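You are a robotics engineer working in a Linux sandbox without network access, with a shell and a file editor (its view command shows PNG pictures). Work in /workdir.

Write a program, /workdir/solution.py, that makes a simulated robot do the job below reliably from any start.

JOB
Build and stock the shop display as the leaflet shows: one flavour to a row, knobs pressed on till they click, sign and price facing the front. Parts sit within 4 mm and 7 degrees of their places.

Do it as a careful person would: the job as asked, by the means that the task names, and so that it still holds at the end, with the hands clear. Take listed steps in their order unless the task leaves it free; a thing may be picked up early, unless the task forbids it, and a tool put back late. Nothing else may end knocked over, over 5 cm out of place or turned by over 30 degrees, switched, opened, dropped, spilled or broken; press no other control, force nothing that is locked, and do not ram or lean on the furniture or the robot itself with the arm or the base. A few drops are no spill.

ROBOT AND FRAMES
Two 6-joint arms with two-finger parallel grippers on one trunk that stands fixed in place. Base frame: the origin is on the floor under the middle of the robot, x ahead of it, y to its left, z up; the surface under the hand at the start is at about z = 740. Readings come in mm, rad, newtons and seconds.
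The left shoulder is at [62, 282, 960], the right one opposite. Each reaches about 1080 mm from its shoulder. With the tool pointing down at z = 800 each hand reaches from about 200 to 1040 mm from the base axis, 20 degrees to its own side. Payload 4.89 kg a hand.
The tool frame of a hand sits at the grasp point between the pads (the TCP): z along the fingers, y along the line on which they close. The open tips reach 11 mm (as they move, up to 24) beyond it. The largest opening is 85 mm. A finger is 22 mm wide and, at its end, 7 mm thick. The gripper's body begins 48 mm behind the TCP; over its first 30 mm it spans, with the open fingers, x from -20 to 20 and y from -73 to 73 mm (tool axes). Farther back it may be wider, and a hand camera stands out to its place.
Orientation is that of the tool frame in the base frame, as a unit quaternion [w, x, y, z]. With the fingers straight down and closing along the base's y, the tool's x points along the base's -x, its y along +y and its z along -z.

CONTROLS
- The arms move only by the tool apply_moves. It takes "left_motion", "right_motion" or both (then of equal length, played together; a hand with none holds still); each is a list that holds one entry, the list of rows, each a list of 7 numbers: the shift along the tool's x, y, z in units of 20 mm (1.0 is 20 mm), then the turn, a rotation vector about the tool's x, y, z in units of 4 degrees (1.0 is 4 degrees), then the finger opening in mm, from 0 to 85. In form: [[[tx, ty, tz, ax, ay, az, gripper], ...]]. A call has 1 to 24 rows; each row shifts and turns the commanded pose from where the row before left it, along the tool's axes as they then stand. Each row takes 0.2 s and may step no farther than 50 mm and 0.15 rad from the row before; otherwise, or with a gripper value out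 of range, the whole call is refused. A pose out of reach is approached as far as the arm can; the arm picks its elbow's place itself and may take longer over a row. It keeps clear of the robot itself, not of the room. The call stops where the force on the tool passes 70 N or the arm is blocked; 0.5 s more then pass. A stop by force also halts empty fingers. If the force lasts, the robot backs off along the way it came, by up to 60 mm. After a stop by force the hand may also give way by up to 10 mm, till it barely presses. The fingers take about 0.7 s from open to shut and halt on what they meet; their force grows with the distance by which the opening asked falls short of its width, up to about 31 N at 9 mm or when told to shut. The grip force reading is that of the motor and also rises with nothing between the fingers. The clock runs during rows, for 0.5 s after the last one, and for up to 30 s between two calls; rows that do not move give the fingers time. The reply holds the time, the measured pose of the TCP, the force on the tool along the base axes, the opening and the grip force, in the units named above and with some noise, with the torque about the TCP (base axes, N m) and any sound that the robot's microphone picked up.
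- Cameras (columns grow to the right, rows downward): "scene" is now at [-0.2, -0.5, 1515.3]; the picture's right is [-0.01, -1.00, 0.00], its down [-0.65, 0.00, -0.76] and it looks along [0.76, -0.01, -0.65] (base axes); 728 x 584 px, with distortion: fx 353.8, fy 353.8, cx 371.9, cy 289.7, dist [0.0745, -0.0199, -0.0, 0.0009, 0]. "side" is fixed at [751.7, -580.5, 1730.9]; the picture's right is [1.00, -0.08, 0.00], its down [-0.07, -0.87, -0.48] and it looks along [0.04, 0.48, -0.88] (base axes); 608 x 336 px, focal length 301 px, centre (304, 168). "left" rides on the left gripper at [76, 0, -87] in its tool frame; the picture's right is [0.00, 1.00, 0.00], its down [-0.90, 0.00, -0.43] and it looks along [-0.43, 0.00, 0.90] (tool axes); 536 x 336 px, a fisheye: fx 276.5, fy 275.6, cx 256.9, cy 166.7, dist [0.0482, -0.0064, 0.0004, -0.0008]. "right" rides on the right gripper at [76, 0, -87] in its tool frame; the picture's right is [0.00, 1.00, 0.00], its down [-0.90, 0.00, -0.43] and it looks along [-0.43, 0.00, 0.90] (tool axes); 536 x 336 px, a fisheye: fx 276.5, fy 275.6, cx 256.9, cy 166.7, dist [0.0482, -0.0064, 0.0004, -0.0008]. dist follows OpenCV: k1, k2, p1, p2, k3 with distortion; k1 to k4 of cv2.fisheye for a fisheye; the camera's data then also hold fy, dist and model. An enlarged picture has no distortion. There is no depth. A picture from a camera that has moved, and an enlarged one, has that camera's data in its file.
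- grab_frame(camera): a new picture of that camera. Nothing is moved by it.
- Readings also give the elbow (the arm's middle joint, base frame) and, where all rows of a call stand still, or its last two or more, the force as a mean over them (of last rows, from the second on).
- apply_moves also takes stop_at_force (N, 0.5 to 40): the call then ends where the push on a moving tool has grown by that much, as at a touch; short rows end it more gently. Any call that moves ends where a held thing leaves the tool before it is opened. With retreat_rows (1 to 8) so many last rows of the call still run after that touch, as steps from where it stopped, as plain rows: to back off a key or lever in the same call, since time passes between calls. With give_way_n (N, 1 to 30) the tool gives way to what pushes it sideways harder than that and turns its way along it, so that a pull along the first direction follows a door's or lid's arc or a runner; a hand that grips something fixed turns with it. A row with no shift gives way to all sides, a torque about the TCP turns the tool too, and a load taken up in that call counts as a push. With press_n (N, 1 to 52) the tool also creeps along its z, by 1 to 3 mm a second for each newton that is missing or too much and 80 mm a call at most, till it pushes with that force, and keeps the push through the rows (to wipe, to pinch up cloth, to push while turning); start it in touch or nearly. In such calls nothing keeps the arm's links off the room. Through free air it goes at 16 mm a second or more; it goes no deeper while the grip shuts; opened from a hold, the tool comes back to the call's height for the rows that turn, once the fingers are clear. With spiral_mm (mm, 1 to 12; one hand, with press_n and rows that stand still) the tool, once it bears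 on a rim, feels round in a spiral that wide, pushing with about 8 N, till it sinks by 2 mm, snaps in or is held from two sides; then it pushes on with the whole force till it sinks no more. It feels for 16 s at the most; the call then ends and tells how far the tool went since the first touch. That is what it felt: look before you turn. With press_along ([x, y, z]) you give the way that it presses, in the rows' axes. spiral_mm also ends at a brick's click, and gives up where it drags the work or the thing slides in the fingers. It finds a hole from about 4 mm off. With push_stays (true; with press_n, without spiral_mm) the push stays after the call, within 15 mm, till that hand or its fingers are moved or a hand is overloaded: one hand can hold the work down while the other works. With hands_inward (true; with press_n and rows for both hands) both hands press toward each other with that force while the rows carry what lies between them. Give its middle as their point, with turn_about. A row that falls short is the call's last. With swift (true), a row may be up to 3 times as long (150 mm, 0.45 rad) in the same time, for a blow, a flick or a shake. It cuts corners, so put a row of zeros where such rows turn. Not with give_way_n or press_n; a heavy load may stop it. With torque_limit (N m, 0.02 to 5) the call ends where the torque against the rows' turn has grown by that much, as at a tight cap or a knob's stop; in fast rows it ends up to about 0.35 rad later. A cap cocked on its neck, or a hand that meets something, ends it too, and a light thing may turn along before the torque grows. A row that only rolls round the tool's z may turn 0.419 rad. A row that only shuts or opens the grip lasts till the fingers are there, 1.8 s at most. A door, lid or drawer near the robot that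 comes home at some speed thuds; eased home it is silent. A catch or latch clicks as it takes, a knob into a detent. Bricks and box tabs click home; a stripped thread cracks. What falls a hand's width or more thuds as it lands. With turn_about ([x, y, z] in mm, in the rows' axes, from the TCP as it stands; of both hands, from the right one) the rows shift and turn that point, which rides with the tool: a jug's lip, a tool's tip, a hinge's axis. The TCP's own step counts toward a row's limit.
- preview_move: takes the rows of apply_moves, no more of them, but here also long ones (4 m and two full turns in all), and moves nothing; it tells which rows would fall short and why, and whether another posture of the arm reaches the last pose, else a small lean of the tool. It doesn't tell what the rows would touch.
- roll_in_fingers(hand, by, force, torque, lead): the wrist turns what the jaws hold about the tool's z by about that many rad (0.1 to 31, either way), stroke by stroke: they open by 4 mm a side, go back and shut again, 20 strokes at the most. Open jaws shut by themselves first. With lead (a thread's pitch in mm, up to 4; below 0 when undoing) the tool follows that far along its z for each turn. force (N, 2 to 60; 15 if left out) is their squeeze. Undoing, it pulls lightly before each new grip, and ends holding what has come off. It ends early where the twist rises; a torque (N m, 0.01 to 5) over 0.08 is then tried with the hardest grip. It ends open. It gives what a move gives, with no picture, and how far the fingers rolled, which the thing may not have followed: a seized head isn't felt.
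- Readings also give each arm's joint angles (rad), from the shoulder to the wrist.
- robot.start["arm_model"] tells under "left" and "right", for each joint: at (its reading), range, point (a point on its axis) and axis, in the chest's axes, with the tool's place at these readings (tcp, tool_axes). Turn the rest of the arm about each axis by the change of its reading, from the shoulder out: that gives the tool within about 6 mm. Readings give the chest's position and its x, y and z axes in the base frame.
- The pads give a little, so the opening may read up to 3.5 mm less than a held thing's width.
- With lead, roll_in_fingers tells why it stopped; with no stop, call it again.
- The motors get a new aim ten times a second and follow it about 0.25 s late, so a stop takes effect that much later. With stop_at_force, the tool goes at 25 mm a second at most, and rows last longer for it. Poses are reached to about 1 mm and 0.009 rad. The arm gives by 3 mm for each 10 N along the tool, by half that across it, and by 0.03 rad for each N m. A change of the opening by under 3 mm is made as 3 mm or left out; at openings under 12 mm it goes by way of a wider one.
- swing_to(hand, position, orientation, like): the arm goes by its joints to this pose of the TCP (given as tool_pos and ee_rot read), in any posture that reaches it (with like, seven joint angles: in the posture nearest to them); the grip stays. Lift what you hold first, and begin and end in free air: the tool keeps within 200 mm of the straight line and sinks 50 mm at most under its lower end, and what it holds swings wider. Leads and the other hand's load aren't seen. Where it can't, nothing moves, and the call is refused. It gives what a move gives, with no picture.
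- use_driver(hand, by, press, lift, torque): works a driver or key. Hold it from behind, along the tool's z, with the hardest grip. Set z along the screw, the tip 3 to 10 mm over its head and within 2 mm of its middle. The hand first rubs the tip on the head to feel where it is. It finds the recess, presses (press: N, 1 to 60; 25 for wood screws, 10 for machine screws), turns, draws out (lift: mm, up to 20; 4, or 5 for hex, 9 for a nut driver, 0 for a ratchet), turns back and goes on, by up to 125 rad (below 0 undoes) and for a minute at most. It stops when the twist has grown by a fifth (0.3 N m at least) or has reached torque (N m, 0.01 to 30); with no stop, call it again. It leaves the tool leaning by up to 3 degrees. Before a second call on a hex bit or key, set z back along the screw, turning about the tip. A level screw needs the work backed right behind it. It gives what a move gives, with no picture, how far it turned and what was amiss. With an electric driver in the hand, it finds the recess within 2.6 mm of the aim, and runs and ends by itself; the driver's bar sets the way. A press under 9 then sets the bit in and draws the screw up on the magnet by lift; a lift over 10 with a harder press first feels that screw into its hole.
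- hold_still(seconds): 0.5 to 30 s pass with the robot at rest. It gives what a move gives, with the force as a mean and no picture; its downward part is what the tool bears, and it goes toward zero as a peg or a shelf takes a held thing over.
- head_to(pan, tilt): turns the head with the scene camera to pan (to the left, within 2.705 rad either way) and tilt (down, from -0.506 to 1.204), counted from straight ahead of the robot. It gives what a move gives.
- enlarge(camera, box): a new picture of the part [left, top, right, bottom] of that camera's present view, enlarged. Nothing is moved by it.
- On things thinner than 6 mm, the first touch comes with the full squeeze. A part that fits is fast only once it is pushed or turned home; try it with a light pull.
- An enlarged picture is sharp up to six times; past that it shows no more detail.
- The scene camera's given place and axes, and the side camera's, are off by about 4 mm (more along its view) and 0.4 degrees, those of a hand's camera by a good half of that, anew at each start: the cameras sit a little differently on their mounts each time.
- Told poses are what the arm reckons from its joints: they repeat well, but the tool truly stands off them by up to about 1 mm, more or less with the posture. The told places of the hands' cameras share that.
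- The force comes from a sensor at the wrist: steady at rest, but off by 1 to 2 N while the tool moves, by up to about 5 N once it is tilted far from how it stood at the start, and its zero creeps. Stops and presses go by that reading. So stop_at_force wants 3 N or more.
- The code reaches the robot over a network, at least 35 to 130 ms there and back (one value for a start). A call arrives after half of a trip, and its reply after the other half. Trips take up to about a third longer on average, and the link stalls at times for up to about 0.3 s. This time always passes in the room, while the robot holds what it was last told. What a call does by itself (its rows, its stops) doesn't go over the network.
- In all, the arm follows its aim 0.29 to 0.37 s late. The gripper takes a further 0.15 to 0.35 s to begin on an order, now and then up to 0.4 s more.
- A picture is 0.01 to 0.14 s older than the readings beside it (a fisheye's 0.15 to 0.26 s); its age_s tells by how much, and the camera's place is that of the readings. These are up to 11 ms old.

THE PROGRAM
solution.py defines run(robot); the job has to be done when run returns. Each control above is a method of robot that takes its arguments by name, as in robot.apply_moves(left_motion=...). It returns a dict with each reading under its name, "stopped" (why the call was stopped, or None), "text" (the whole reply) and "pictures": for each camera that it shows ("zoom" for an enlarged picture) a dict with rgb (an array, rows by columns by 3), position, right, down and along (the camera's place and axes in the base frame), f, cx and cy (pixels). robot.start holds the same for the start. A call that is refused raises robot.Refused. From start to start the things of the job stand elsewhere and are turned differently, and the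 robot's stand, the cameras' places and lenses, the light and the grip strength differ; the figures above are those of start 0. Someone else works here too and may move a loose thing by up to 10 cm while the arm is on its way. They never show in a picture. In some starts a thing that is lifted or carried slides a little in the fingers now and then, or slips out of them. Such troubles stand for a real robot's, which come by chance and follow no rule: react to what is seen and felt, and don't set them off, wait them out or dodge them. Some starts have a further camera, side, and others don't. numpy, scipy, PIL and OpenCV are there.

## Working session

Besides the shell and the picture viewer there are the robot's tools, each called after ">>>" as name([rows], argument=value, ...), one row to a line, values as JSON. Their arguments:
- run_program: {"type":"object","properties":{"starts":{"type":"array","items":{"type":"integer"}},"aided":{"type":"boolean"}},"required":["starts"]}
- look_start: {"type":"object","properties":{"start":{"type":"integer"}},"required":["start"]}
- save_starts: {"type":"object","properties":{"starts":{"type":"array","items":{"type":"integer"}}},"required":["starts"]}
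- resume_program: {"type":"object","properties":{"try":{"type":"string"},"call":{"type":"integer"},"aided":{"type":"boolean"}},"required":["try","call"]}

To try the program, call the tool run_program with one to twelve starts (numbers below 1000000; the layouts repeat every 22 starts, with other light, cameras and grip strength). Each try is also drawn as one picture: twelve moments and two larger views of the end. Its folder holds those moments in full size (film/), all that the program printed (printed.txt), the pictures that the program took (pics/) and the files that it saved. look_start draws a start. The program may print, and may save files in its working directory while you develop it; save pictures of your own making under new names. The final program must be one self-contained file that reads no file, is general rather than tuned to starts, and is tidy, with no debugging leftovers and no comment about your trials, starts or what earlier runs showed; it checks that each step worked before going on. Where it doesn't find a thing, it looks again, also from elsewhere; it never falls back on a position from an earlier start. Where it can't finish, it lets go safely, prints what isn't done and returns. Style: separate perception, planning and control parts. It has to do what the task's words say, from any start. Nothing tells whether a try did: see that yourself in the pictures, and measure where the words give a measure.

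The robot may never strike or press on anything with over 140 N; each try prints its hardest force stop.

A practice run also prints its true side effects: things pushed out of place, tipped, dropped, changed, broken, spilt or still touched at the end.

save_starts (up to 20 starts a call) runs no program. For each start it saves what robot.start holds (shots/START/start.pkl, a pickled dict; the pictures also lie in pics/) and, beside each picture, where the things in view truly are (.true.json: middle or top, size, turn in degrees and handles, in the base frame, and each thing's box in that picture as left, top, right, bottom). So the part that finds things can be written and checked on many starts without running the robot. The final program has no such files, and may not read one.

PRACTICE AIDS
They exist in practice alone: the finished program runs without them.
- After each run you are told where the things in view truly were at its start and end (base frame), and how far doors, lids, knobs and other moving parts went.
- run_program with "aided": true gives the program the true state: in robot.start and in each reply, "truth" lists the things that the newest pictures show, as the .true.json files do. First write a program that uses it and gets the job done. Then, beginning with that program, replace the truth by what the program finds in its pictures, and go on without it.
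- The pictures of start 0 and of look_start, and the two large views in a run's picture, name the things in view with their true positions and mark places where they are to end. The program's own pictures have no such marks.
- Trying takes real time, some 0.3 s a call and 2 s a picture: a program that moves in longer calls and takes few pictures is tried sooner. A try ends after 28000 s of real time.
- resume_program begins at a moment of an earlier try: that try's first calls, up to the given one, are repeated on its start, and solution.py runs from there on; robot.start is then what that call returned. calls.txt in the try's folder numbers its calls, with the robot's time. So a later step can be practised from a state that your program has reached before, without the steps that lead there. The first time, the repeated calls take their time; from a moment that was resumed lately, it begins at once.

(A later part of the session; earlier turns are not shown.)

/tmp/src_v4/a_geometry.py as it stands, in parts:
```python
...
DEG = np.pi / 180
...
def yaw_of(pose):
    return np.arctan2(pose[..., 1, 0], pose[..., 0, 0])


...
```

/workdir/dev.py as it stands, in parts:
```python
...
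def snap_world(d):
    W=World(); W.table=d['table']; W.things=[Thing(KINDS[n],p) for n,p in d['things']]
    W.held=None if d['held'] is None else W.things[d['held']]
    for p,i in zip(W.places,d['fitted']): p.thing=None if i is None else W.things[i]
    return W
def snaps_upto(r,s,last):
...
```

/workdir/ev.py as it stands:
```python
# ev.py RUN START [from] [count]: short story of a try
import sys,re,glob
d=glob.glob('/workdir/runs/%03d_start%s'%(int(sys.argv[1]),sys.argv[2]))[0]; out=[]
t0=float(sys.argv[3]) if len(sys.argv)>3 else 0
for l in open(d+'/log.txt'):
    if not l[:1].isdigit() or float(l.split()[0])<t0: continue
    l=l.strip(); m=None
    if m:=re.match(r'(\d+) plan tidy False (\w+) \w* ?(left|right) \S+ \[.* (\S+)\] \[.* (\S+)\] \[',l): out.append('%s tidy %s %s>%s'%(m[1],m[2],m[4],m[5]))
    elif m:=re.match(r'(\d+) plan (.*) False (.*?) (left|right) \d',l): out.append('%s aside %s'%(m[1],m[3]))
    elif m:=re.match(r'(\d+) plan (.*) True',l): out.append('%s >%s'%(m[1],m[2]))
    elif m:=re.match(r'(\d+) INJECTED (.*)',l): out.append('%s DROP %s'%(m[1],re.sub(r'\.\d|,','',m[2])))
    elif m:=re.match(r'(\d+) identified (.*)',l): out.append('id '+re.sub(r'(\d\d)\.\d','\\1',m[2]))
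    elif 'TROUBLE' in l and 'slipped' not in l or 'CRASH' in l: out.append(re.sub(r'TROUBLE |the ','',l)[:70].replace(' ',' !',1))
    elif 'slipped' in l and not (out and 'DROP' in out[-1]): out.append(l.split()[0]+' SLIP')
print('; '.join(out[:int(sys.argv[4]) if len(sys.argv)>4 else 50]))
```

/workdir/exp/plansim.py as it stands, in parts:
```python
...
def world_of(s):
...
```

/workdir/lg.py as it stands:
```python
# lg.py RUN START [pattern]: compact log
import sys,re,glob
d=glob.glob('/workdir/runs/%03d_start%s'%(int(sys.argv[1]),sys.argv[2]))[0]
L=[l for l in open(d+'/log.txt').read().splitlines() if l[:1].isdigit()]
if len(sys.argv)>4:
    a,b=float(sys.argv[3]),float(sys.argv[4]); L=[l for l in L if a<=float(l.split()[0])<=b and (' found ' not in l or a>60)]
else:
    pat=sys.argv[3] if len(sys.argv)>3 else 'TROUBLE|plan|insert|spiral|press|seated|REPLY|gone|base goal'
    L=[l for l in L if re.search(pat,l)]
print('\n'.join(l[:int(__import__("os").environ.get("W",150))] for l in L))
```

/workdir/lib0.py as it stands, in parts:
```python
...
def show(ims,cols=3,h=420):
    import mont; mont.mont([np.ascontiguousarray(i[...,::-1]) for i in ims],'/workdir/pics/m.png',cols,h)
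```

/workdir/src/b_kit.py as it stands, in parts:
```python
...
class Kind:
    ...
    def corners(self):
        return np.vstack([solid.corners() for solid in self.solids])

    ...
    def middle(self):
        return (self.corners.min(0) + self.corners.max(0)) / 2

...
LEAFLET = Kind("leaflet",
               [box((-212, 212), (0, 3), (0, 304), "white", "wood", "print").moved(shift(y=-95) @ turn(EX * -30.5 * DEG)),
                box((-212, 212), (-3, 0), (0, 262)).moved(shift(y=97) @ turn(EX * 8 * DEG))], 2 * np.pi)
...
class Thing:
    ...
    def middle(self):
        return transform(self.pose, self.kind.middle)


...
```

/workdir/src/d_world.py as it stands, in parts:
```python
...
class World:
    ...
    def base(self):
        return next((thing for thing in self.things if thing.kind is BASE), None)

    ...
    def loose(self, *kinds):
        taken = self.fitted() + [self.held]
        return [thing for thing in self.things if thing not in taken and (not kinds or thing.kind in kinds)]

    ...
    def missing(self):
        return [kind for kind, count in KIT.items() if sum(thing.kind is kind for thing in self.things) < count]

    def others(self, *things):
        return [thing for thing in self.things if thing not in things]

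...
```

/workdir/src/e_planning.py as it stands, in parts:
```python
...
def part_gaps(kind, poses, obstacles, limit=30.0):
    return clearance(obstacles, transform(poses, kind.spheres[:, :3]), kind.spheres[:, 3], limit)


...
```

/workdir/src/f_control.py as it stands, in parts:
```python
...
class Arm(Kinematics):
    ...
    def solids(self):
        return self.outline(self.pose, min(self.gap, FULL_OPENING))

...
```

```bash
cd /workdir && cp solution.py /tmp/solution_023.py && cp -r src /tmp/src_v5 && python3 ev.py 023 213 | head -70; for s in 212 214 215 216 217 218 219 220 221; do echo == $s; grep -h "TROUBLE\|adrift\|identified" runs/023_start$s/log.txt | head -12; done
```

```text
id price block up 1.00 [693 26 756]; 161 SLIP; id knob up 0.00 [878 -370 751]; 184 tidy knob 0.0>0.0; id knob up 0.00 [770 -515 751]; 230 tidy knob 0.0>1.0; id knob up 1.00 [769 -517 750]; 349 >left tall post; 384 >right tall post; 422 aside header sign; 451 aside header sign; 474 aside knob; 506 !no way to get at short post; id short post up 1.00 [981 -334 764]; id short post up 1.00 [988 -270 764]; 530 !no way to get at short post; id short post up 1.00 [982 -334 764]; id short post up 1.00 [988 -270 764]; 555 !no way to get at short post; id short post up 1.00 [982 -334 764]; id short post up 1.00 [988 -270 764]; 579 !no way to get at short post; id short post up 1.00 [982 -334 764]; id short post up 1.00 [988 -270 764]; 604 !no way to get at short post; id short post up 1.00 [981 -334 764]; id short post up 1.00 [988 -270 764]; 628 !no way to get at short post; id short post up 1.00 [982 -334 764]; id short post up 1.00 [988 -270 764]; 653 !no way to get at short post; id short post up 1.00 [982 -334 764]; id short post up 1.00 [988 -270 764]; 677 !no way to get at short post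; id short post up 1.00 [981 -334 764]; id short post up 1.00 [988 -270 764]; 701 !no way to get at short post; id short post up 1.00 [981 -334 764]; id short post up 1.00 [988 -270 764]
== 212
73 identified short post up 1.00 [1007.5 -492.7 764.5]
88 identified tall post up 1.00 [1020.9 -362.2 781.5]
106 identified None [932.0 49.8 801.4]
135 identified price block up 1.00 [667.0 13.6 756.0]
157 identified tall post up 1.00 [1038.8 -301.5 781.5]
274 adrift [-1.1 -0.9 3.5] [0.3 -0.0 0.2]
629 adrift [4.6 0.2 17.2] [-0.2 0.7 0.0]
672 adrift [1.3 -0.3 15.1] [-0.2 0.4 -0.1]
731 adrift [1.5 2.0 -1.6] [-0.4 -0.2 -0.0]
811 adrift [-1.8 -1.0 -2.8] [-0.1 -0.3 0.2]
1088 adrift [-1.2 2.7 1.6] [-0.0 0.3 -0.2]
== 214
83 identified price block up 1.00 [626.3 57.2 756.0]
128 adrift [2.3 2.8 -0.4] [-0.2 -0.2 -0.1]
229 TROUBLE the tall post slipped in the fingers
251 identified tall post up 1.00 [873.5 -411.8 781.5]
300 TROUBLE the short post slipped in the fingers
325 identified short post up 1.00 [680.7 -10.0 784.5]
371 TROUBLE the short post slipped in the fingers
394 identified short post up 1.00 [879.3 -380.7 764.5]
436 adrift [-0.1 -2.4 -2.4] [-0.1 -0.2 -0.0]
610 adrift [0.5 -0.4 16.1] [-0.5 0.5 0.0]
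653 adrift [1.2 0.1 14.5] [-0.0 0.6 0.0]
779 adrift [-2.8 0.9 -3.0] [0.1 0.3 0.1]
== 215
68 identified price block up 1.00 [648.9 48.6 756.0]
120 adrift [2.3 1.3 1.6] [0.3 0.3 -0.3]
323 adrift [-2.0 0.1 3.0] [-0.1 0.4 -0.3]
382 adrift [-0.0 -0.2 -3.8] [-0.0 -0.3 0.4]
516 adrift [3.7 0.0 18.8] [-0.0 1.2 -0.1]
554 adrift [3.5 0.2 15.9] [-0.2 0.5 0.0]
883 adrift [2.1 2.2 -1.7] [0.0 -0.2 -0.2]
1008 adrift [-1.1 -2.9 0.2] [0.1 0.2 0.3]
1024 adrift [1.9 -1.2 2.6] [0.3 -0.2 -0.1]
== 216
70 identified price block up 1.00 [757.0 79.4 756.0]
154 TROUBLE the knob has moved
548 adrift [1.3 -0.0 16.7] [0.1 0.7 -0.0]
561 adrift [-0.3 2.4 2.1] [-0.2 0.2 -0.0]
594 adrift [3.3 0.3 14.7] [0.3 0.7 -0.1]
616 adrift [-0.7 -1.8 -2.5] [0.3 -0.2 -0.1]
695 adrift [1.8 -0.6 3.3] [-0.3 0.1 -0.0]
1005 adrift [-2.4 1.8 0.2] [0.2 0.0 0.3]
== 217
73 identified short post up 1.00 [1021.2 -493.2 764.5]
89 identified price block up 1.00 [809.1 199.8 756.0]
435 adrift [-0.9 -2.9 0.8] [0.1 0.3 0.2]
516 adrift [1.5 -0.2 17.5] [0.1 0.2 0.1]
552 adrift [1.8 -0.3 15.6] [-0.1 0.3 0.0]
560 adrift [1.3 2.2 -2.1] [0.5 -0.1 -0.1]
566 adrift [-0.2 2.3 2.2] [-0.2 -0.1 -0.2]
695 adrift [2.1 2.4 -0.1] [-0.1 -0.1 -0.1]
742 adrift [1.7 -2.4 -1.8] [0.3 0.0 0.3]
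986 adrift [1.6 0.5 3.8] [0.5 0.0 0.1]
== 218
71 identified short post up 1.00 [991.2 -389.3 764.5]
82 identified price block up 1.00 [653.7 -19.5 756.0]
177 adrift [-2.8 2.5 -0.8] [-0.1 -0.0 -0.7]
189 adrift [-4.6 2.2 0.4] [0.0 0.3 0.7]
489 adrift [1.0 0.2 18.0] [-0.1 0.1 0.1]
500 adrift [-2.0 -0.0 -2.7] [0.2 0.5 -0.1]
533 adrift [1.8 0.2 15.0] [0.1 0.1 -0.0]
775 adrift [-2.1 -2.1 -1.1] [-0.2 -0.3 0.1]
== 219
68 identified price block up 1.00 [677.7 57.4 756.0]
212 adrift [1.7 -2.9 -1.1] [-0.1 -0.2 0.1]
232 adrift [3.2 1.7 1.0] [0.3 -0.1 -0.3]
504 adrift [1.4 1.2 17.3] [-0.0 0.7 -0.0]
559 adrift [2.4 -0.3 14.8] [-0.5 0.5 -0.0]
== 220
63 identified price block up 1.00 [668.6 -15.8 756.0]
195 adrift [2.6 3.3 1.1] [0.1 0.2 -0.3]
438 adrift [1.4 -0.4 18.3] [-0.2 0.2 0.0]
483 adrift [1.6 0.2 16.7] [-0.0 0.1 0.0]
504 adrift [-2.6 1.5 -0.8] [0.1 -0.1 -0.1]
575 adrift [-0.9 0.7 -2.8] [0.3 0.2 -0.2]
631 TROUBLE the fingers missed the red tub
651 identified red tub up 1.00 [954.5 287.8 766.0]
935 TROUBLE the header sign has moved
942 TROUBLE the header sign has moved
949 adrift [-2.1 -1.9 1.9] [-0.5 0.2 -0.1]
961 TROUBLE the header sign has moved
== 221
69 identified price block up 1.00 [629.0 190.9 756.0]
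153 adrift [-2.2 -2.4 -1.3] [0.4 -0.1 1.0]
161 adrift [1.0 4.3 1.4] [-0.4 0.2 -0.9]
440 adrift [0.6 0.5 17.4] [-0.1 0.1 -0.0]
478 adrift [1.3 -0.4 16.1] [-0.5 0.2 -0.1]
507 adrift [3.3 -2.7 0.0] [-0.1 -0.1 0.3]
```

```bash
cd /workdir && grep -n "adrift" runs/023_start218/log.txt | head; awk '$2>=172 && $2<=200' runs/023_start218/moves.txt | cut -c1-170; echo; awk '$2>=480 && $2<=505' runs/023_start218/moves.txt | cut -c1-200
```

```text
150:177 adrift [-2.8 2.5 -0.8] [-0.1 -0.0 -0.7]
154:189 adrift [-4.6 2.2 0.4] [0.0 0.3 0.7]
316:489 adrift [1.0 0.2 18.0] [-0.1 0.1 0.1]
323:500 adrift [-2.0 -0.0 -2.7] [0.2 0.5 -0.1]
342:533 adrift [1.8 0.2 15.0] [0.1 0.1 -0.0]
473:775 adrift [-2.1 -2.1 -1.1] [-0.2 -0.3 0.1]
#77 175.8 l [713.3 -36.3 778.6] [3.2 2.2 0.8] gap 20.9 F [3.4 0.2 0.7] T [0.0, -0.04, 0.18] {'stop_at_force': 20.0}  
#78 177.1 l [713.2 -36.3 778.6] [3.0 2.2 0.8] gap 20.9 F [3.0 0.5 0.6] T [0.02, 0.01, 0.15] {'stop_at_force': 20.0}  
#79 178.8 l [712.4 -36.3 778.5] [-0.8 0.0 -0.1] gap 43.6 F [0.5 0.1 0.2] T [-0.03, 0.04, -0.04]   
#80 181.1 l [712.3 -36.1 843.1] [-0.9 0.2 -0.5] gap 43.6 F [0.0 -0.1 -1.0] T [0.02, -0.03, -0.03]   
#82 187.6 l [486.4 596.2 1049.7] [4.3 1.8 -0.3] gap 43.6 F [0.2 0.1 0.7] T [0.0, 0.0, -0.03]   
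#83 188.8 l [484.6 602.2 1049.6] [4.6 2.2 -0.4] gap 43.6 F [0.0 -0.7 0.3] T [0.1, -0.04, 0.0]   
#84 193.6 r [766.9 -283.5 854.4] [-0.1 -0.1 -0.2] gap 35.6 F [-0.8 0.8 0.6] T [-0.11, -0.08, 0.02]   
#86 197.6 r [767.2 -283.2 791.7] [0.2 0.2 0.1] gap 35.6 F [-0.5 0.4 0.2] T [-0.08, -0.07, 0.01] {'stop_at_force': 7.0}  
#88 199.1 r [767.2 -283.3 789.8] [-0.8 0.2 0.3] gap 35.6 F [-0.7 0.4 0.5] T [-0.06, -0.1, 0.03]   

#258 481.5 r [787.5 40.6 827.3] [0.0 0.0 0.0] gap 22.0 F [-0.8 0.1 0.7] T [-0.03, -0.1, 0.02] {'stop_at_force': 6.0} stopped in row 9 (right hand): the force on the tool changed by as much as  
#259 483.8 r [789.0 40.9 822.1] [0.0 0.0 0.0] gap 22.0 F [-4.7 -1.1 31.6] T [-0.08, 0.06, 0.05] {'press_n': 32.0, 'press_along': [0.0022664023865297217, 0.008657176607203635, 0.9999599575550082]}  {'h
#260 486.1 r [789.4 40.8 822.3] [0.4 -0.1 0.2] gap 28.1 F [-0.8 0.3 -0.3] T [-0.05, -0.11, 0.01]   
#261 488.6 r [788.2 40.7 869.1] [-0.8 -0.2 -18.0] gap 28.1 F [-0.8 0.2 -0.3] T [-0.04, -0.12, 0.01]   
#262 490.1 r [788.3 41.0 887.0] [0.1 0.3 -0.1] gap 28.1 F [-0.6 0.2 -0.4] T [-0.03, -0.09, 0.0]   
#264 495.4 r [756.4 -406.4 835.0] [1.7 -0.3 2.1] gap 33.8 F [-0.9 0.2 0.1] T [-0.02, -0.12, 0.02]   
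#266 496.8 r [755.3 -405.9 832.8] [2.2 0.0 2.0] gap 33.8 F [-0.9 0.5 0.0] T [-0.07, -0.11, 0.02]   
#267 500.5 r [755.1 -406.2 770.5] [2.0 -0.3 2.7] gap 33.8 F [-1.0 0.3 -0.2] T [-0.05, -0.13, 0.02] {'stop_at_force': 7.0}  
#269 501.7 r [755.2 -406.3 767.4] [0.1 -0.2 -0.5] gap 33.8 F [-0.9 0.0 0.0] T [-0.01, -0.11, 0.03]   
#270 503.4 r [755.2 -406.3 767.5] [0.1 -0.2 -0.4] gap 21.6 F [-0.7 0.5 0.1] T [-0.09, -0.1, 0.03]   
```

```bash
cd /workdir && python3 lg.py 023 213 384 510 | grep -v "pic \|  fit\|settle\|  lies" | cut -c1-200; cat sv.py | head -40
```

```text
384 display [0.0 0.1 -0.0] 0.99 93
384 seated left tall post 0.31 0.14 [-0.2 -0.3 0.1]
384 plan right tall post True tall post right 1.10 [10.3 -0.0 -0.0]
399 gripped tall post 23.20 [0.2 -0.0 -0.4]
404 display [-0.3 -0.3 -0.0] 0.99 163
414 display [0.2 0.2 0.0] 0.99 90
418 insert right tall post True -0.58 [0.4 0.6 1.1]
422 display [-0.1 -0.1 -0.0] 1.00 141
422 seated right tall post 0.13 0.20 [-0.2 -0.1 -0.1]
422 plan left short post False header sign right 2.06 [-89.7 0.0 0.0]
438 gripped header sign 12.00 [0.5 -0.9 0.1]
451 plan left short post False header sign right 1.80 [-89.7 0.0 0.0]
462 gripped header sign 12.00 [-0.7 -0.2 0.3]
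474 plan left short post False knob right 1.43 [-9.7 0.0 16.0]
481 not seen short post [982.0 -334.9] 0.00 0.00
486 not seen header sign [924.4 -321.2] 0.07 0.09
486 not seen short post [982.0 -334.9] 0.00 0.00
490 gripped knob 22.00 [-0.2 -0.5 -0.4]
506 TROUBLE no way to get at the short post
# sv.py RUN START n[:m][e|r] ...   picture n with the things as known at picture m (default n); e: edges, r: raw
import os; os.path.exists("/workdir/pics/m.png") and os.remove("/workdir/pics/m.png")
from dev import *
r,s=int(sys.argv[1]),sys.argv[2]; S=snaps_upto(r,s,3000); ims=[]; H=int(os.environ.get('H',500)); C=int(os.environ.get('C',3))
for a in sys.argv[3:]:
    mode=a[-1] if a[-1] in 'er' else ''; a=a.rstrip('er').split(':'); v=snap_view(S[int(a[0])]); W=snap_world(S[int(a[-1])])
    vis=[t for t in W.things if (t.middle()-v.eye)@v.pose[:3,2]>30 and t.kind is not LEAFLET]
    im=v.rgb.copy() if mode=='r' else draw_edges(v,vis,W.things) if mode=='e' else draw(v,vis)
    cv2.putText(im,a[0],(5,22),0,.8,(255,255,0),2); ims.append(im)
show(ims,C,H)
```

```bash
cd /workdir && python3 lg.py 023 213 "pic|plan" | awk '$1>=420 && $1<=510' | cut -c1-160; cat dev.py | head -80; cat exp/plansim.py
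```

```text
422 pic 202 right
422 plan left short post False header sign right 2.06 [-89.7 0.0 0.0]
430 pic 204 scene
430 pic 205 right
434 pic 208 scene
434 pic 209 right
442 pic 214 right
451 pic 220 scene
451 pic 221 right
451 plan left short post False header sign right 1.80 [-89.7 0.0 0.0]
454 pic 223 scene
454 pic 224 right
458 pic 226 scene
458 pic 227 right
465 pic 232 right
474 pic 238 scene
474 pic 239 right
474 plan left short post False knob right 1.43 [-9.7 0.0 16.0]
481 pic 241 right
486 pic 244 right
495 pic 249 right
506 pic 255 right
506 pic 256 scene
import glob,os,time,sys
for f in sorted(glob.glob('/workdir/src/[a-e]*.py')): exec(compile(open(f).read(),f,'exec'))
def note(*a): pass
def snapshot(v): pass
def delta(*a): return 0
from lib0 import load,truth,views,show
NAMES={'display base':BASE,'short post':SHORT_POST,'display shelf':SHELF,'tall post':TALL_POST,'header sign':SIGN,'price block':PRICE,'spiral cracker tub':BROWN_TUB,'macaroni tub':RED_TUB,'cheese stick tub':YELLOW_TUB}
def mkview(v,start):
    p=v['pic']; R=Rotation.from_matrix(np.c_[p['right'],p['down'],p['along']]).as_matrix()
    w=View(v['cam'],p['rgb'],make_pose(p['position'],R),p['f'],(p['cx'],p['cy']))
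    w.blockers=[s for n,(P,g) in v['tools'].items() for s in Kinematics(n,start).outline(P,g)]
    return w
def true_things(s):
    return [Thing(NAMES[t['name']],flat_pose(*t['centre'][:2],TABLE,t['yaw']*DEG)) for t in truth(s) if t['name'] in NAMES]
def draw(view,things,img=None):
    img=view.rgb.copy() if img is None else img
    for t in things:
        for s in t.solids():
            h=cv2.convexHull((view.project(s.corners())*8).astype(np.int32)); cv2.polylines(img,[h],True,(255,0,255),1,cv2.LINE_AA,3)
        a=view.project(transform(t.pose,[[0,0,t.kind.size[2]],[0,-25,t.kind.size[2]]]))
        if t.kind.period>4: cv2.line(img,*[tuple(int(q) for q in b) for b in a],(0,255,0),2)
    return img
def disc(c,r): return np.asarray(c)[:2]+r*ring(8)[:,:2]
def draw_edges(view,things,allthings=None,reach=1.5,k=2):
    img=cv2.resize(view.rgb,None,fx=k,fy=k,interpolation=cv2.INTER_CUBIC)
    for t in things:
        R=measure_edges(view,t,opaque_solids(allthings or things,t),reach)
        for r in R:
            p=((view.project(r[:3])+.5)*k-.5)*8; ok=abs(r[6])<3*np.hypot(.4*r[7],.12)
            cv2.circle(img,(int(p[0]),int(p[1])),9,(255,255,255) if r[8]<.2 else (0,255,0) if ok else (255,0,255),-1,cv2.LINE_AA,3)
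    return img
def calibrated(s):
    st=load(s); L=views(s); V=[mkview(v,st) for v in L]
    w=stitch(V[:3]); w.blockers=V[0].blockers; tab=find_table(w)
    B=[v for v,l in zip(V,L) if l['tag']=='base']; O=[v for v,l in zip(V,L) if l['tag']=='over']
    T=true_things(s); b=[t for t in T if t.kind is BASE][0]
    flat=(20,20,.01,1e-4,1e-4,.2)
    m=Matcher(w,BASE,w.outline(w.blockers,10)).search(disc(b.pose[:2,3],40))
    b0=Thing(BASE,m.pose); fit_edges([w],[Unknown([b0],b0.pose,flat)],[b0],6)
    w.pose=b.pose@inverse(b0.pose)@w.pose; told={v.camera:v.pose for v in B}; hand=(2.5,2.5,3,.005,.005,.005)
    fit_edges(B+[w],[Unknown([b],b.pose,flat)],[b],10,dict(left=hand,right=hand,scene=(20,20,20,.02,.02,.02)))
    new={v.camera:v.pose for v in B}
    for v in O: v.pose=v.pose@inverse(told[v.camera])@new[v.camera]
    return T,w,B,O,tab
def regress(kind,rows):
    R=np.vstack(rows); R=R[(R[:,8]>.5)&(np.abs(R[:,6])<2)]; parts=list(kind.solids)+list(kind.hollows)
    for i,p in enumerate(parts):
        r=R[R[:,9]==i]
        if len(r)<20: continue
        q=r[:,:3]-p.pose[:3,3]; n=r[:,3:6]; hollow=i>=len(kind.solids)
        top=q[:,2]>p.half[2]-max(p.fillets)-.3; bot=q[:,2]<-p.half[2]+max(p.fillets)+.3
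        if p.round: A=np.c_[n[:,:2],dot(n[:,:2],unit(q[:,:2])),n[:,2]*top,n[:,2]*bot]; lab='dx dy dr top bot'
        else: A=np.c_[n[:,:2],n[:,:2]*np.sign(q[:,:2])*(np.abs(q[:,:2])>p.half[:2]-1),n[:,2]*top,n[:,2]*bot]; lab='dx dy hx hy top bot'
        w=np.ones(len(r))
        for _ in range(8):
            x=np.linalg.solve(A.T@(A*w[:,None])+.3*np.eye(A.shape[1]),A.T@(w*r[:,6])); e=r[:,6]-A@x; w=1/(1+(e/.25)**2)
        print(kind.name,i,p.pose[:2,3],len(r),' '.join('%s %.2f'%z for z in zip(lab.split(),x)),'mad %.2f'%np.median(np.abs(e)))
def local_rows(view,t,T,reach=2):
    R=measure_edges(view,t,opaque_solids(T,t),reach); R[:,:3]=transform(inverse(t.pose),R[:,:3]); R[:,3:6]=R[:,3:6]@t.pose[:3,:3]; return R
import pickle
KINDS={k.name:k for k in KIT}
def run_dir(r,s=None):
    return sorted(glob.glob('/workdir/runs/%03d_start%s'%(r,'*' if s is None else s)))[0]
def snaps(r,s=None):
    out={}
    with open(run_dir(r,s)+'/snaps.pkl','rb') as f:
        while True:
            try: d=pickle.load(f)
            except EOFError: break
            out[d['n']]=d
    return out
_K={}
def snap_view(d):
    if not _K:
        st=load(0)
        for n in('left','right'): _K[n]=Kinematics(n,st)
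    v=View(d['camera'],cv2.imdecode(d['jpg'],1)[...,::-1].copy(),d['pose'],d['f'],d['c']); v.tone=d['tone']
    v.blockers=[s for n,P,g in d['arms'] for s in _K[n].outline(P,min(g,85))]
    return v
def snap_world(d):
from dev import *
import pickle
def world_of(s):
    f=f'/tmp/world{s}.pkl'
    if os.path.exists(f):
        tab,L=pickle.load(open(f,'rb')); W=World(); W.table=tab; K={k.name:k for k in KIT}; W.things=[Thing(K[n],p) for n,p in L]; return W
    T,w,B,O,tab=calibrated(s); W=World(); W.table=find_table(w); W.find_missing(w); m=[k.name for k in W.missing()]
    for v in O:
        if W.missing(): W.find_missing(v)
    W.things+=[t for t in T if t.kind in W.missing() and min(length(q.middle()-t.middle()) for q in W.things)>15]
    err=[min(length(q.pose[:2,3]-t.pose[:2,3]) for q in W.things if q.kind is t.kind) for t in T if any(q.kind is t.kind for q in W.things)]
    l=W.loose(LEAFLET)[0]
    print('world',s,m,[k.name for k in W.missing()],'err %.1f'%max(err),l.pose[:2,3].round(),round(yaw_of(l.pose)/DEG))
    pickle.dump((W.table,[(t.kind.name,t.pose) for t in W.things]),open(f,'wb')); return W
def desc(t):
    tool=t.start@t.grip.tool; e=t.end@t.grip.tool
    return '%s %s t%d c%.1f'%(t.thing.kind.name[:6],t.arm.name[0],round(t.arm.coordinates(e)[5]/DEG),t.cost)+('' if t.spare_opening==12 else ' lean')
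def sim(s):
    W=world_of(s); st=load(s); P=Planner(W,[Kinematics(n,st) for n in('left','right')]); t0=time.time(); out=[]
    g=P.base_goal(); out.append('base (%d,%d,%d)->(%d,%d,%d)'%(*W.base.pose[:2,3],yaw_of(W.base.pose)/DEG,*g[:2,3],yaw_of(g)/DEG))
    P.reserved=[BASE.solids[0].moved(p) for p in P.base_track(g)]
    for t in P.in_the_way(g):
        x=P.set_aside(t)
        if not x: out.append('FAIL aside '+t.kind.name); continue
        out.append('aside '+desc(x)); t.pose=x.end
    x=P.base_grip(g); out.append(desc(x) if x else 'FAIL base'); W.base.pose=g; P.reserved=[]
    for p in W.places:
        for i in range(4):
            x,final=P.next_transfer(p)
            if not x: out.append('FAIL '+p.name); break
            x.thing.pose=x.end; out.append(('' if final else 'ASIDE ')+desc(x))
            if final: p.thing=x.thing; break
            P.moved_aside.append(x.thing)
    print(s,'%.0fs'%(time.time()-t0),'; '.join(out),flush=True)
if __name__=='__main__':
    for s in map(int,sys.argv[1:]): sim(s)
```

```bash
cd /workdir && cat > exp/topview.py <<'EOF'
# topview.py RUN START n ... : plan view of the known world at those pictures
from dev import *
def top(W,title=''):
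    k=.62; img=np.full((420,860,3),235,np.uint8)
    P=lambda p:np.c_[(650-p[:,1])*k,(1180-p[:,0])*k]
    cv2.polylines(img,[P(W.table).astype(np.int32)],True,(0,0,0),1)
    col={'base':(200,170,120),'shelf':(170,130,70),'header sign':(0,110,0),'tall post':(0,180,0),'short post':(110,60,20),'knob':(255,130,0),'price block':(0,0,255),'yellow tub':(230,210,0),'red tub':(220,0,0),'brown tub':(90,50,30),'leaflet':(150,150,150)}
    for t in sorted(W.things,key=lambda t:t.middle()[2]):
        for s in t.solids(): cv2.fillConvexPoly(img,cv2.convexHull(P(s.corners()).astype(np.int32)),col[t.kind.name])
    cv2.putText(img,title,(5,20),0,.7,(0,0,0),2); return img
if __name__=='__main__':
    r,s=int(sys.argv[1]),sys.argv[2]; S=snaps_upto(r,s,3000)
    show([top(snap_world(S[int(n)]),n) for n in sys.argv[3:]],2,400)
EOF
PYTHONPATH=. python3 exp/topview.py 023 213 202 224 241 256
```

```text
Traceback (most recent call last):
  File "/workdir/exp/topview.py", line 2, in <module>
    from dev import *
  File "/workdir/dev.py", line 2, in <module>
    for f in sorted(glob.glob('/workdir/src/[a-e]*.py')): exec(compile(open(f).read(),f,'exec'))
                                                          ~~~~^^^^^^^^^^^^^^^^^^^^^^^^^^^^^^^^^^
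  File "/workdir/src/a_geometry.py", line 10, in <module>
    import cv2
ModuleNotFoundError: No module named 'cv2'
```

View /workdir/pics/m.png

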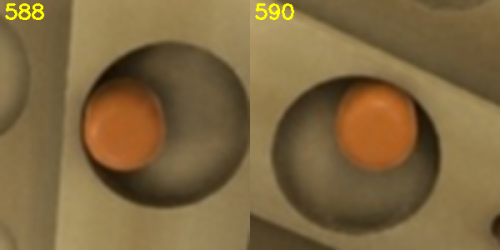

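```bash
cd /workdir && echo $PYTHONPATH && sed -i 's/^from dev import \*/import sys; sys.path.insert(0,"\/workdir")\nfrom dev import */' exp/topview.py && python3 exp/topview.py 023 213 202 224 241 256
```

```text
(no output)
```

View /workdir/pics/m.png

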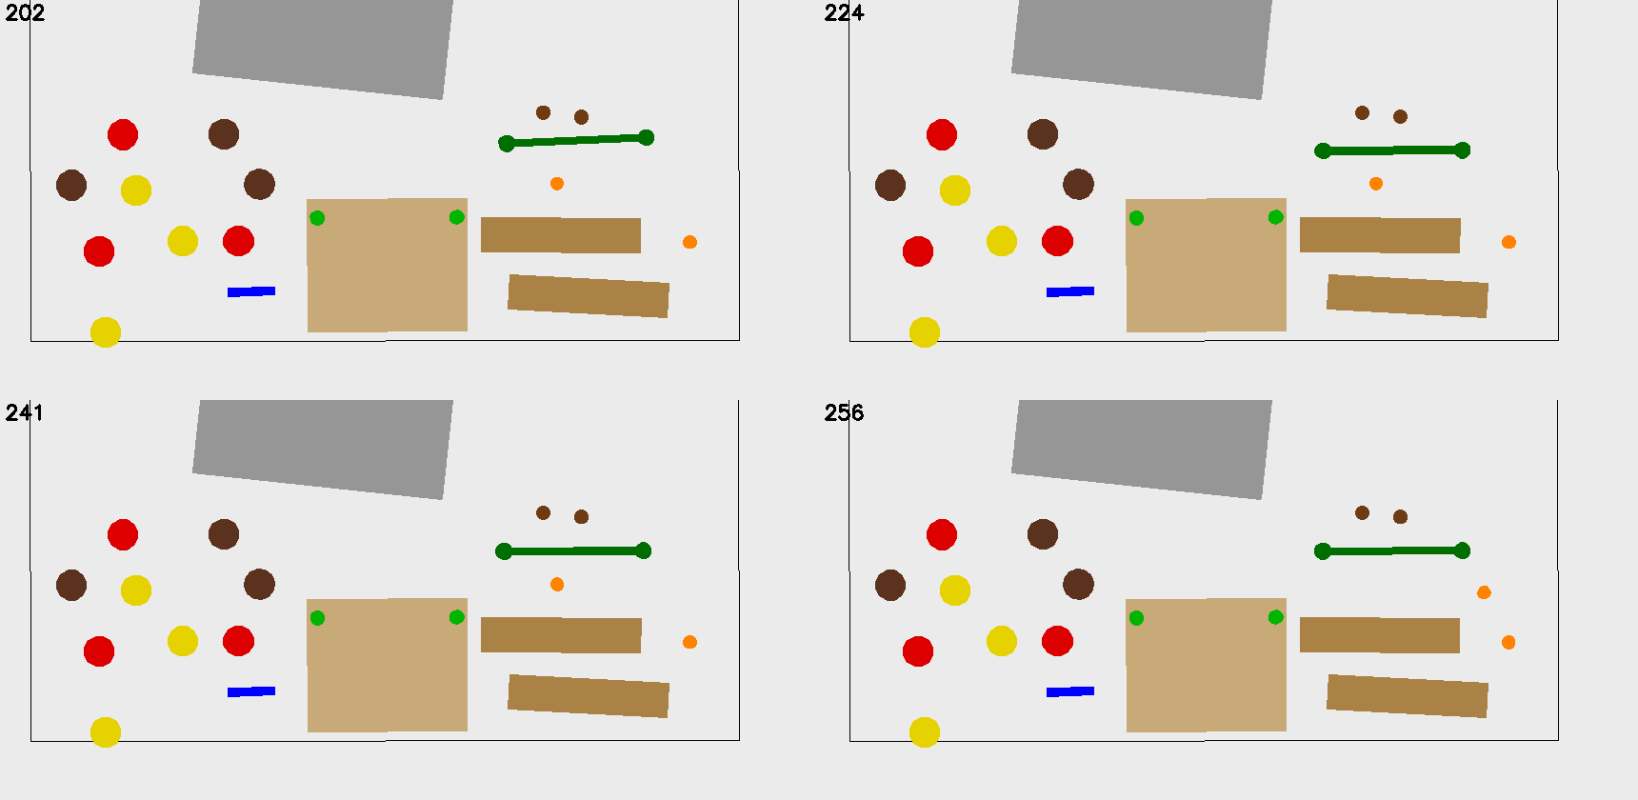

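```bash
cd /workdir && ls /tmp/world*.pkl | wc -l; cat ed.py; sed -n 80,120p dev.py; cat > exp/stats.py <<'EOF'
from dev import *
from exp.plansim import world_of
import collections
G=collections.defaultdict(list); P=collections.defaultdict(list)
for s in range(22):
    W=world_of(s); b=W.base.pose[:2,3]
    print(s,W.table.min(0).round(),W.table.max(0).round(),b.round(),[ (t.pose[:2,3].round(),round(yaw_of(t.pose)/DEG)) for t in W.loose(LEAFLET)],[k.name for k in W.missing()])
    for t in W.things:
        P[t.kind.name].append(np.r_[t.pose[0,3],t.pose[1,3]-W.table.mean(0)[1]])
        for o in W.others(t):
            G[t.kind.name,o.kind.name].append(part_gaps(t.kind,t.pose[None],o.solids(),200.)[0])
for k,v in P.items(): print(k,np.min(v,0).round(),np.max(v,0).round())
names=list(P)
print(names)
for a in names: print('%12s'%a,[int(min(G[a,b])) if G[a,b] else None for b in names])
EOF
python3 exp/stats.py
```

```text
11
def sub(path, old, new):
    path='/workdir/src/'+path; s=open(path).read()
    assert s.count(old)==1, (path, old, s.count(old))
    open(path,'w').write(s.replace(old,new))
def between(path, start, end, new):
    path='/workdir/src/'+path; s=open(path).read()
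    assert s.count(start)==1, (path, start, s.count(start))
    a=s.index(start); b=s.index(end,a) if end else len(s)
    open(path,'w').write(s[:a]+new+s[b:])
A,B,C,D,W,P,F,G='a_geometry.py b_kit.py c_robot.py d_perception.py d_world.py e_planning.py f_control.py g_job.py'.split()
def snap_world(d):
    W=World(); W.table=d['table']; W.things=[Thing(KINDS[n],p) for n,p in d['things']]
    W.held=None if d['held'] is None else W.things[d['held']]
    for p,i in zip(W.places,d['fitted']): p.thing=None if i is None else W.things[i]
    return W
def snaps_upto(r,s,last):
    out={}
    with open(run_dir(r,s)+'/snaps.pkl','rb') as f:
        while True:
            try: d=pickle.load(f)
            except EOFError: break
            if d['n']>last: break
            out[d['n']]=d
    return out
def crop(S,n,kind,m=None,k=3,half=None):
    v=snap_view(S[n]); W=snap_world(S[m or n]); t=min((t for t in W.things if t.kind is kind),key=lambda t:length(t.middle()-v.eye))
    e=draw_edges(v,[t],W.things,1.5,k); p=(v.project(t.middle())*k).astype(int); r=int(k*(half or .75*kind.size.max())*v.focal/length(t.middle()-v.eye))
    return np.clip(e[max(p[1]-r,0):p[1]+r,max(p[0]-r,0):p[0]+r]*1.5,0,255).astype(np.uint8)
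0 [ 600. -651.] [1298.  553.] [860. -65.] [(array([1121.,  103.]), -93)] []
1 [ 602. -751.] [1298.  451.] [ 825. -140.] [(array([1153.,  -74.]), -102)] []
2 [ 602. -751.] [1296.  454.] [ 840. -149.] [(array([1132.,  -71.]), -102)] []
3 [ 601. -754.] [1299.  451.] [ 865. -126.] [(array([1122.,  -86.]), -90)] []
4 [ 600. -652.] [1297.  551.] [850. -55.] [(array([1134.,  -16.]), -101)] []
5 [ 600. -753.] [1297.  451.] [ 877. -136.] [(array([1130.,  -19.]), -97)] []
6 [ 653. -601.] [1347.  600.] [871.  -8.] [(array([1169.,   67.]), -100)] []
7 [ 602. -750.] [1297.  452.] [ 840. -149.] [(array([1138.,  -86.]), -92)] []
8 [ 603. -649.] [1296.  551.] [882. -45.] [(array([1123.,   11.]), -91)] []
9 [ 602. -703.] [1298.  502.] [847. -98.] [(array([1119., -145.]), -97)] []
10 [ 603. -751.] [1296.  450.] [ 823. -125.] [(array([1142.,  -65.]), -94)] []Traceback (most recent call last):
  File "/workdir/exp/stats.py", line 6, in <module>
    W=world_of(s); b=W.base.pose[:2,3]
  File "/workdir/exp/plansim.py", line 7, in world_of
    T,w,B,O,tab=calibrated(s); W=World(); W.table=find_table(w); W.find_missing(w); m=[k.name for k in W.missing()]
                ~~~~~~~~~~^^^
  File "/workdir/dev.py", line 33, in calibrated
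    st=load(s); L=views(s); V=[mkview(v,st) for v in L]
                  ~~~~~^^^
  File "/workdir/lib0.py", line 26, in views
    L=pickle.load(open(f'runs/{run}_start{s}/views.pkl','rb'))
                  ~~~~^^^^^^^^^^^^^^^^^^^^^^^^^^^^^^^^^^^^^^^
FileNotFoundError: [Errno 2] No such file or directory: 'runs/009_start11/views.pkl'
```

```bash
cd /workdir && mkdir -p worlds && cp /tmp/world2.pkl /tmp/world3.pkl worlds/ && cat > exp/mkworlds.py <<'EOF'
from dev import *
for s in range(202,222):
    S=snaps_upto(22 if s<212 else 23,s,90)
    d=next(d for d in S.values() if len(d['things'])==21 and d['n']>15)
    pickle.dump((d['table'],d['things']),open('worlds/world%d.pkl'%(s%22),'wb'))
EOF
python3 exp/mkworlds.py; sed -i "s#/tmp/world#/workdir/worlds/world#" exp/plansim.py; python3 exp/stats.py
```

```text
0 [ 604. -660.] [1312.  556.] [866. -69.] [(array([1129.,   85.]), -92)] []
1 [ 602. -752.] [1297.  449.] [ 825. -141.] [(array([1152.,  -76.]), -101)] []
2 [ 602. -751.] [1296.  454.] [ 840. -149.] [(array([1132.,  -71.]), -102)] []
3 [ 601. -754.] [1299.  451.] [ 865. -126.] [(array([1122.,  -86.]), -90)] []
4 [ 603. -651.] [1296.  550.] [851. -56.] [(array([1135.,  -15.]), -101)] []
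5 [ 610. -745.] [1305.  452.] [ 885. -132.] [(array([1142.,  -13.]), -98)] []
6 [ 653. -602.] [1346.  599.] [870. -10.] [(array([1167.,   66.]), -99)] []
7 [ 610. -755.] [1308.  452.] [ 849. -151.] [(array([1142.,  -87.]), -89)] []
8 [ 604. -643.] [1295.  559.] [882. -39.] [(array([1124.,   20.]), -92)] []
9 [ 602. -702.] [1296.  501.] [845. -97.] [(array([1118., -146.]), -97)] []
10 [ 602. -749.] [1296.  453.] [ 823. -123.] [(array([1142.,  -63.]), -94)] []
11 [ 608. -648.] [1315.  560.] [887. -43.] [(array([1138.,    4.]), -98)] []
12 [ 602. -656.] [1302.  545.] [842.  -5.] [(array([1112.,   16.]), -101)] []
13 [ 596. -595.] [1291.  610.] [832.  -9.] [(array([1149.,   53.]), -99)] []
14 [ 603. -650.] [1296.  552.] [851. -68.] [(array([1123.,   50.]), -90)] []
15 [ 595. -603.] [1289.  603.] [865.  -4.] [(array([1122.,  101.]), -97)] []
16 [ 601. -652.] [1297.  551.] [861. -41.] [(array([1111.,   28.]), -93)] []
17 [ 610. -592.] [1310.  616.] [836.  10.] [(array([1134.,   40.]), -88)] []
18 [ 603. -702.] [1296.  500.] [ 870. -119.] [(array([1148., -141.]), -96)] []
19 [ 602. -752.] [1296.  451.] [ 841. -148.] [(array([1135., -160.]), -98)] []
20 [ 601. -701.] [1295.  500.] [847. -77.] [(array([1144.,  -28.]), -101)] []
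21 [ 597. -607.] [1302.  600.] [862.  -4.] [(array([1113.,  -15.]), -97)] []
base [823. -19.] [887.  50.]
shelf [ 646. -436.] [ 869. -291.]
leaflet [1111.  -45.] [1167.  137.]
header sign [ 924. -355.] [1046. -281.]
yellow tub [613.  68.] [1074.  518.]
red tub [623.  47.] [1037.  526.]
brown tub [617.  63.] [1065.  533.]
price block [622.  -9.] [810. 351.]
tall post [ 602. -544.] [1117.  -64.]
short post [ 611. -536.] [1086.   67.]
knob [ 624. -227.] [793.  59.]
['base', 'shelf', 'leaflet', 'header sign', 'yellow tub', 'red tub', 'brown tub', 'price block', 'tall post', 'short post', 'knob']
        base [None, 21, 12, 16, 31, 22, 26, 15, 26, 27, 17]
       shelf [22, 17, 158, 38, 200, 200, 200, 126, 26, 20, 23]
     leaflet [13, 158, None, 12, 44, 31, 49, 200, 27, 26, 200]
 header sign [16, 39, 12, None, 200, 200, 200, 200, 20, 28, 134]
  yellow tub [32, 200, 44, 200, 34, 29, 35, 31, 140, 61, 68]
     red tub [22, 200, 32, 200, 29, 36, 33, 43, 200, 119, 70]
   brown tub [26, 200, 50, 200, 35, 33, 33, 35, 200, 200, 60]
 price block [15, 126, 200, 200, 31, 44, 34, None, 200, 37, 21]
   tall post [26, 26, 27, 19, 140, 200, 200, 200, 36, 36, 47]
  short post [26, 20, 26, 28, 60, 119, 200, 37, 36, 25, 31]
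        knob [17, 23, 200, 135, 68, 70, 59, 21, 47, 31, 18]
```

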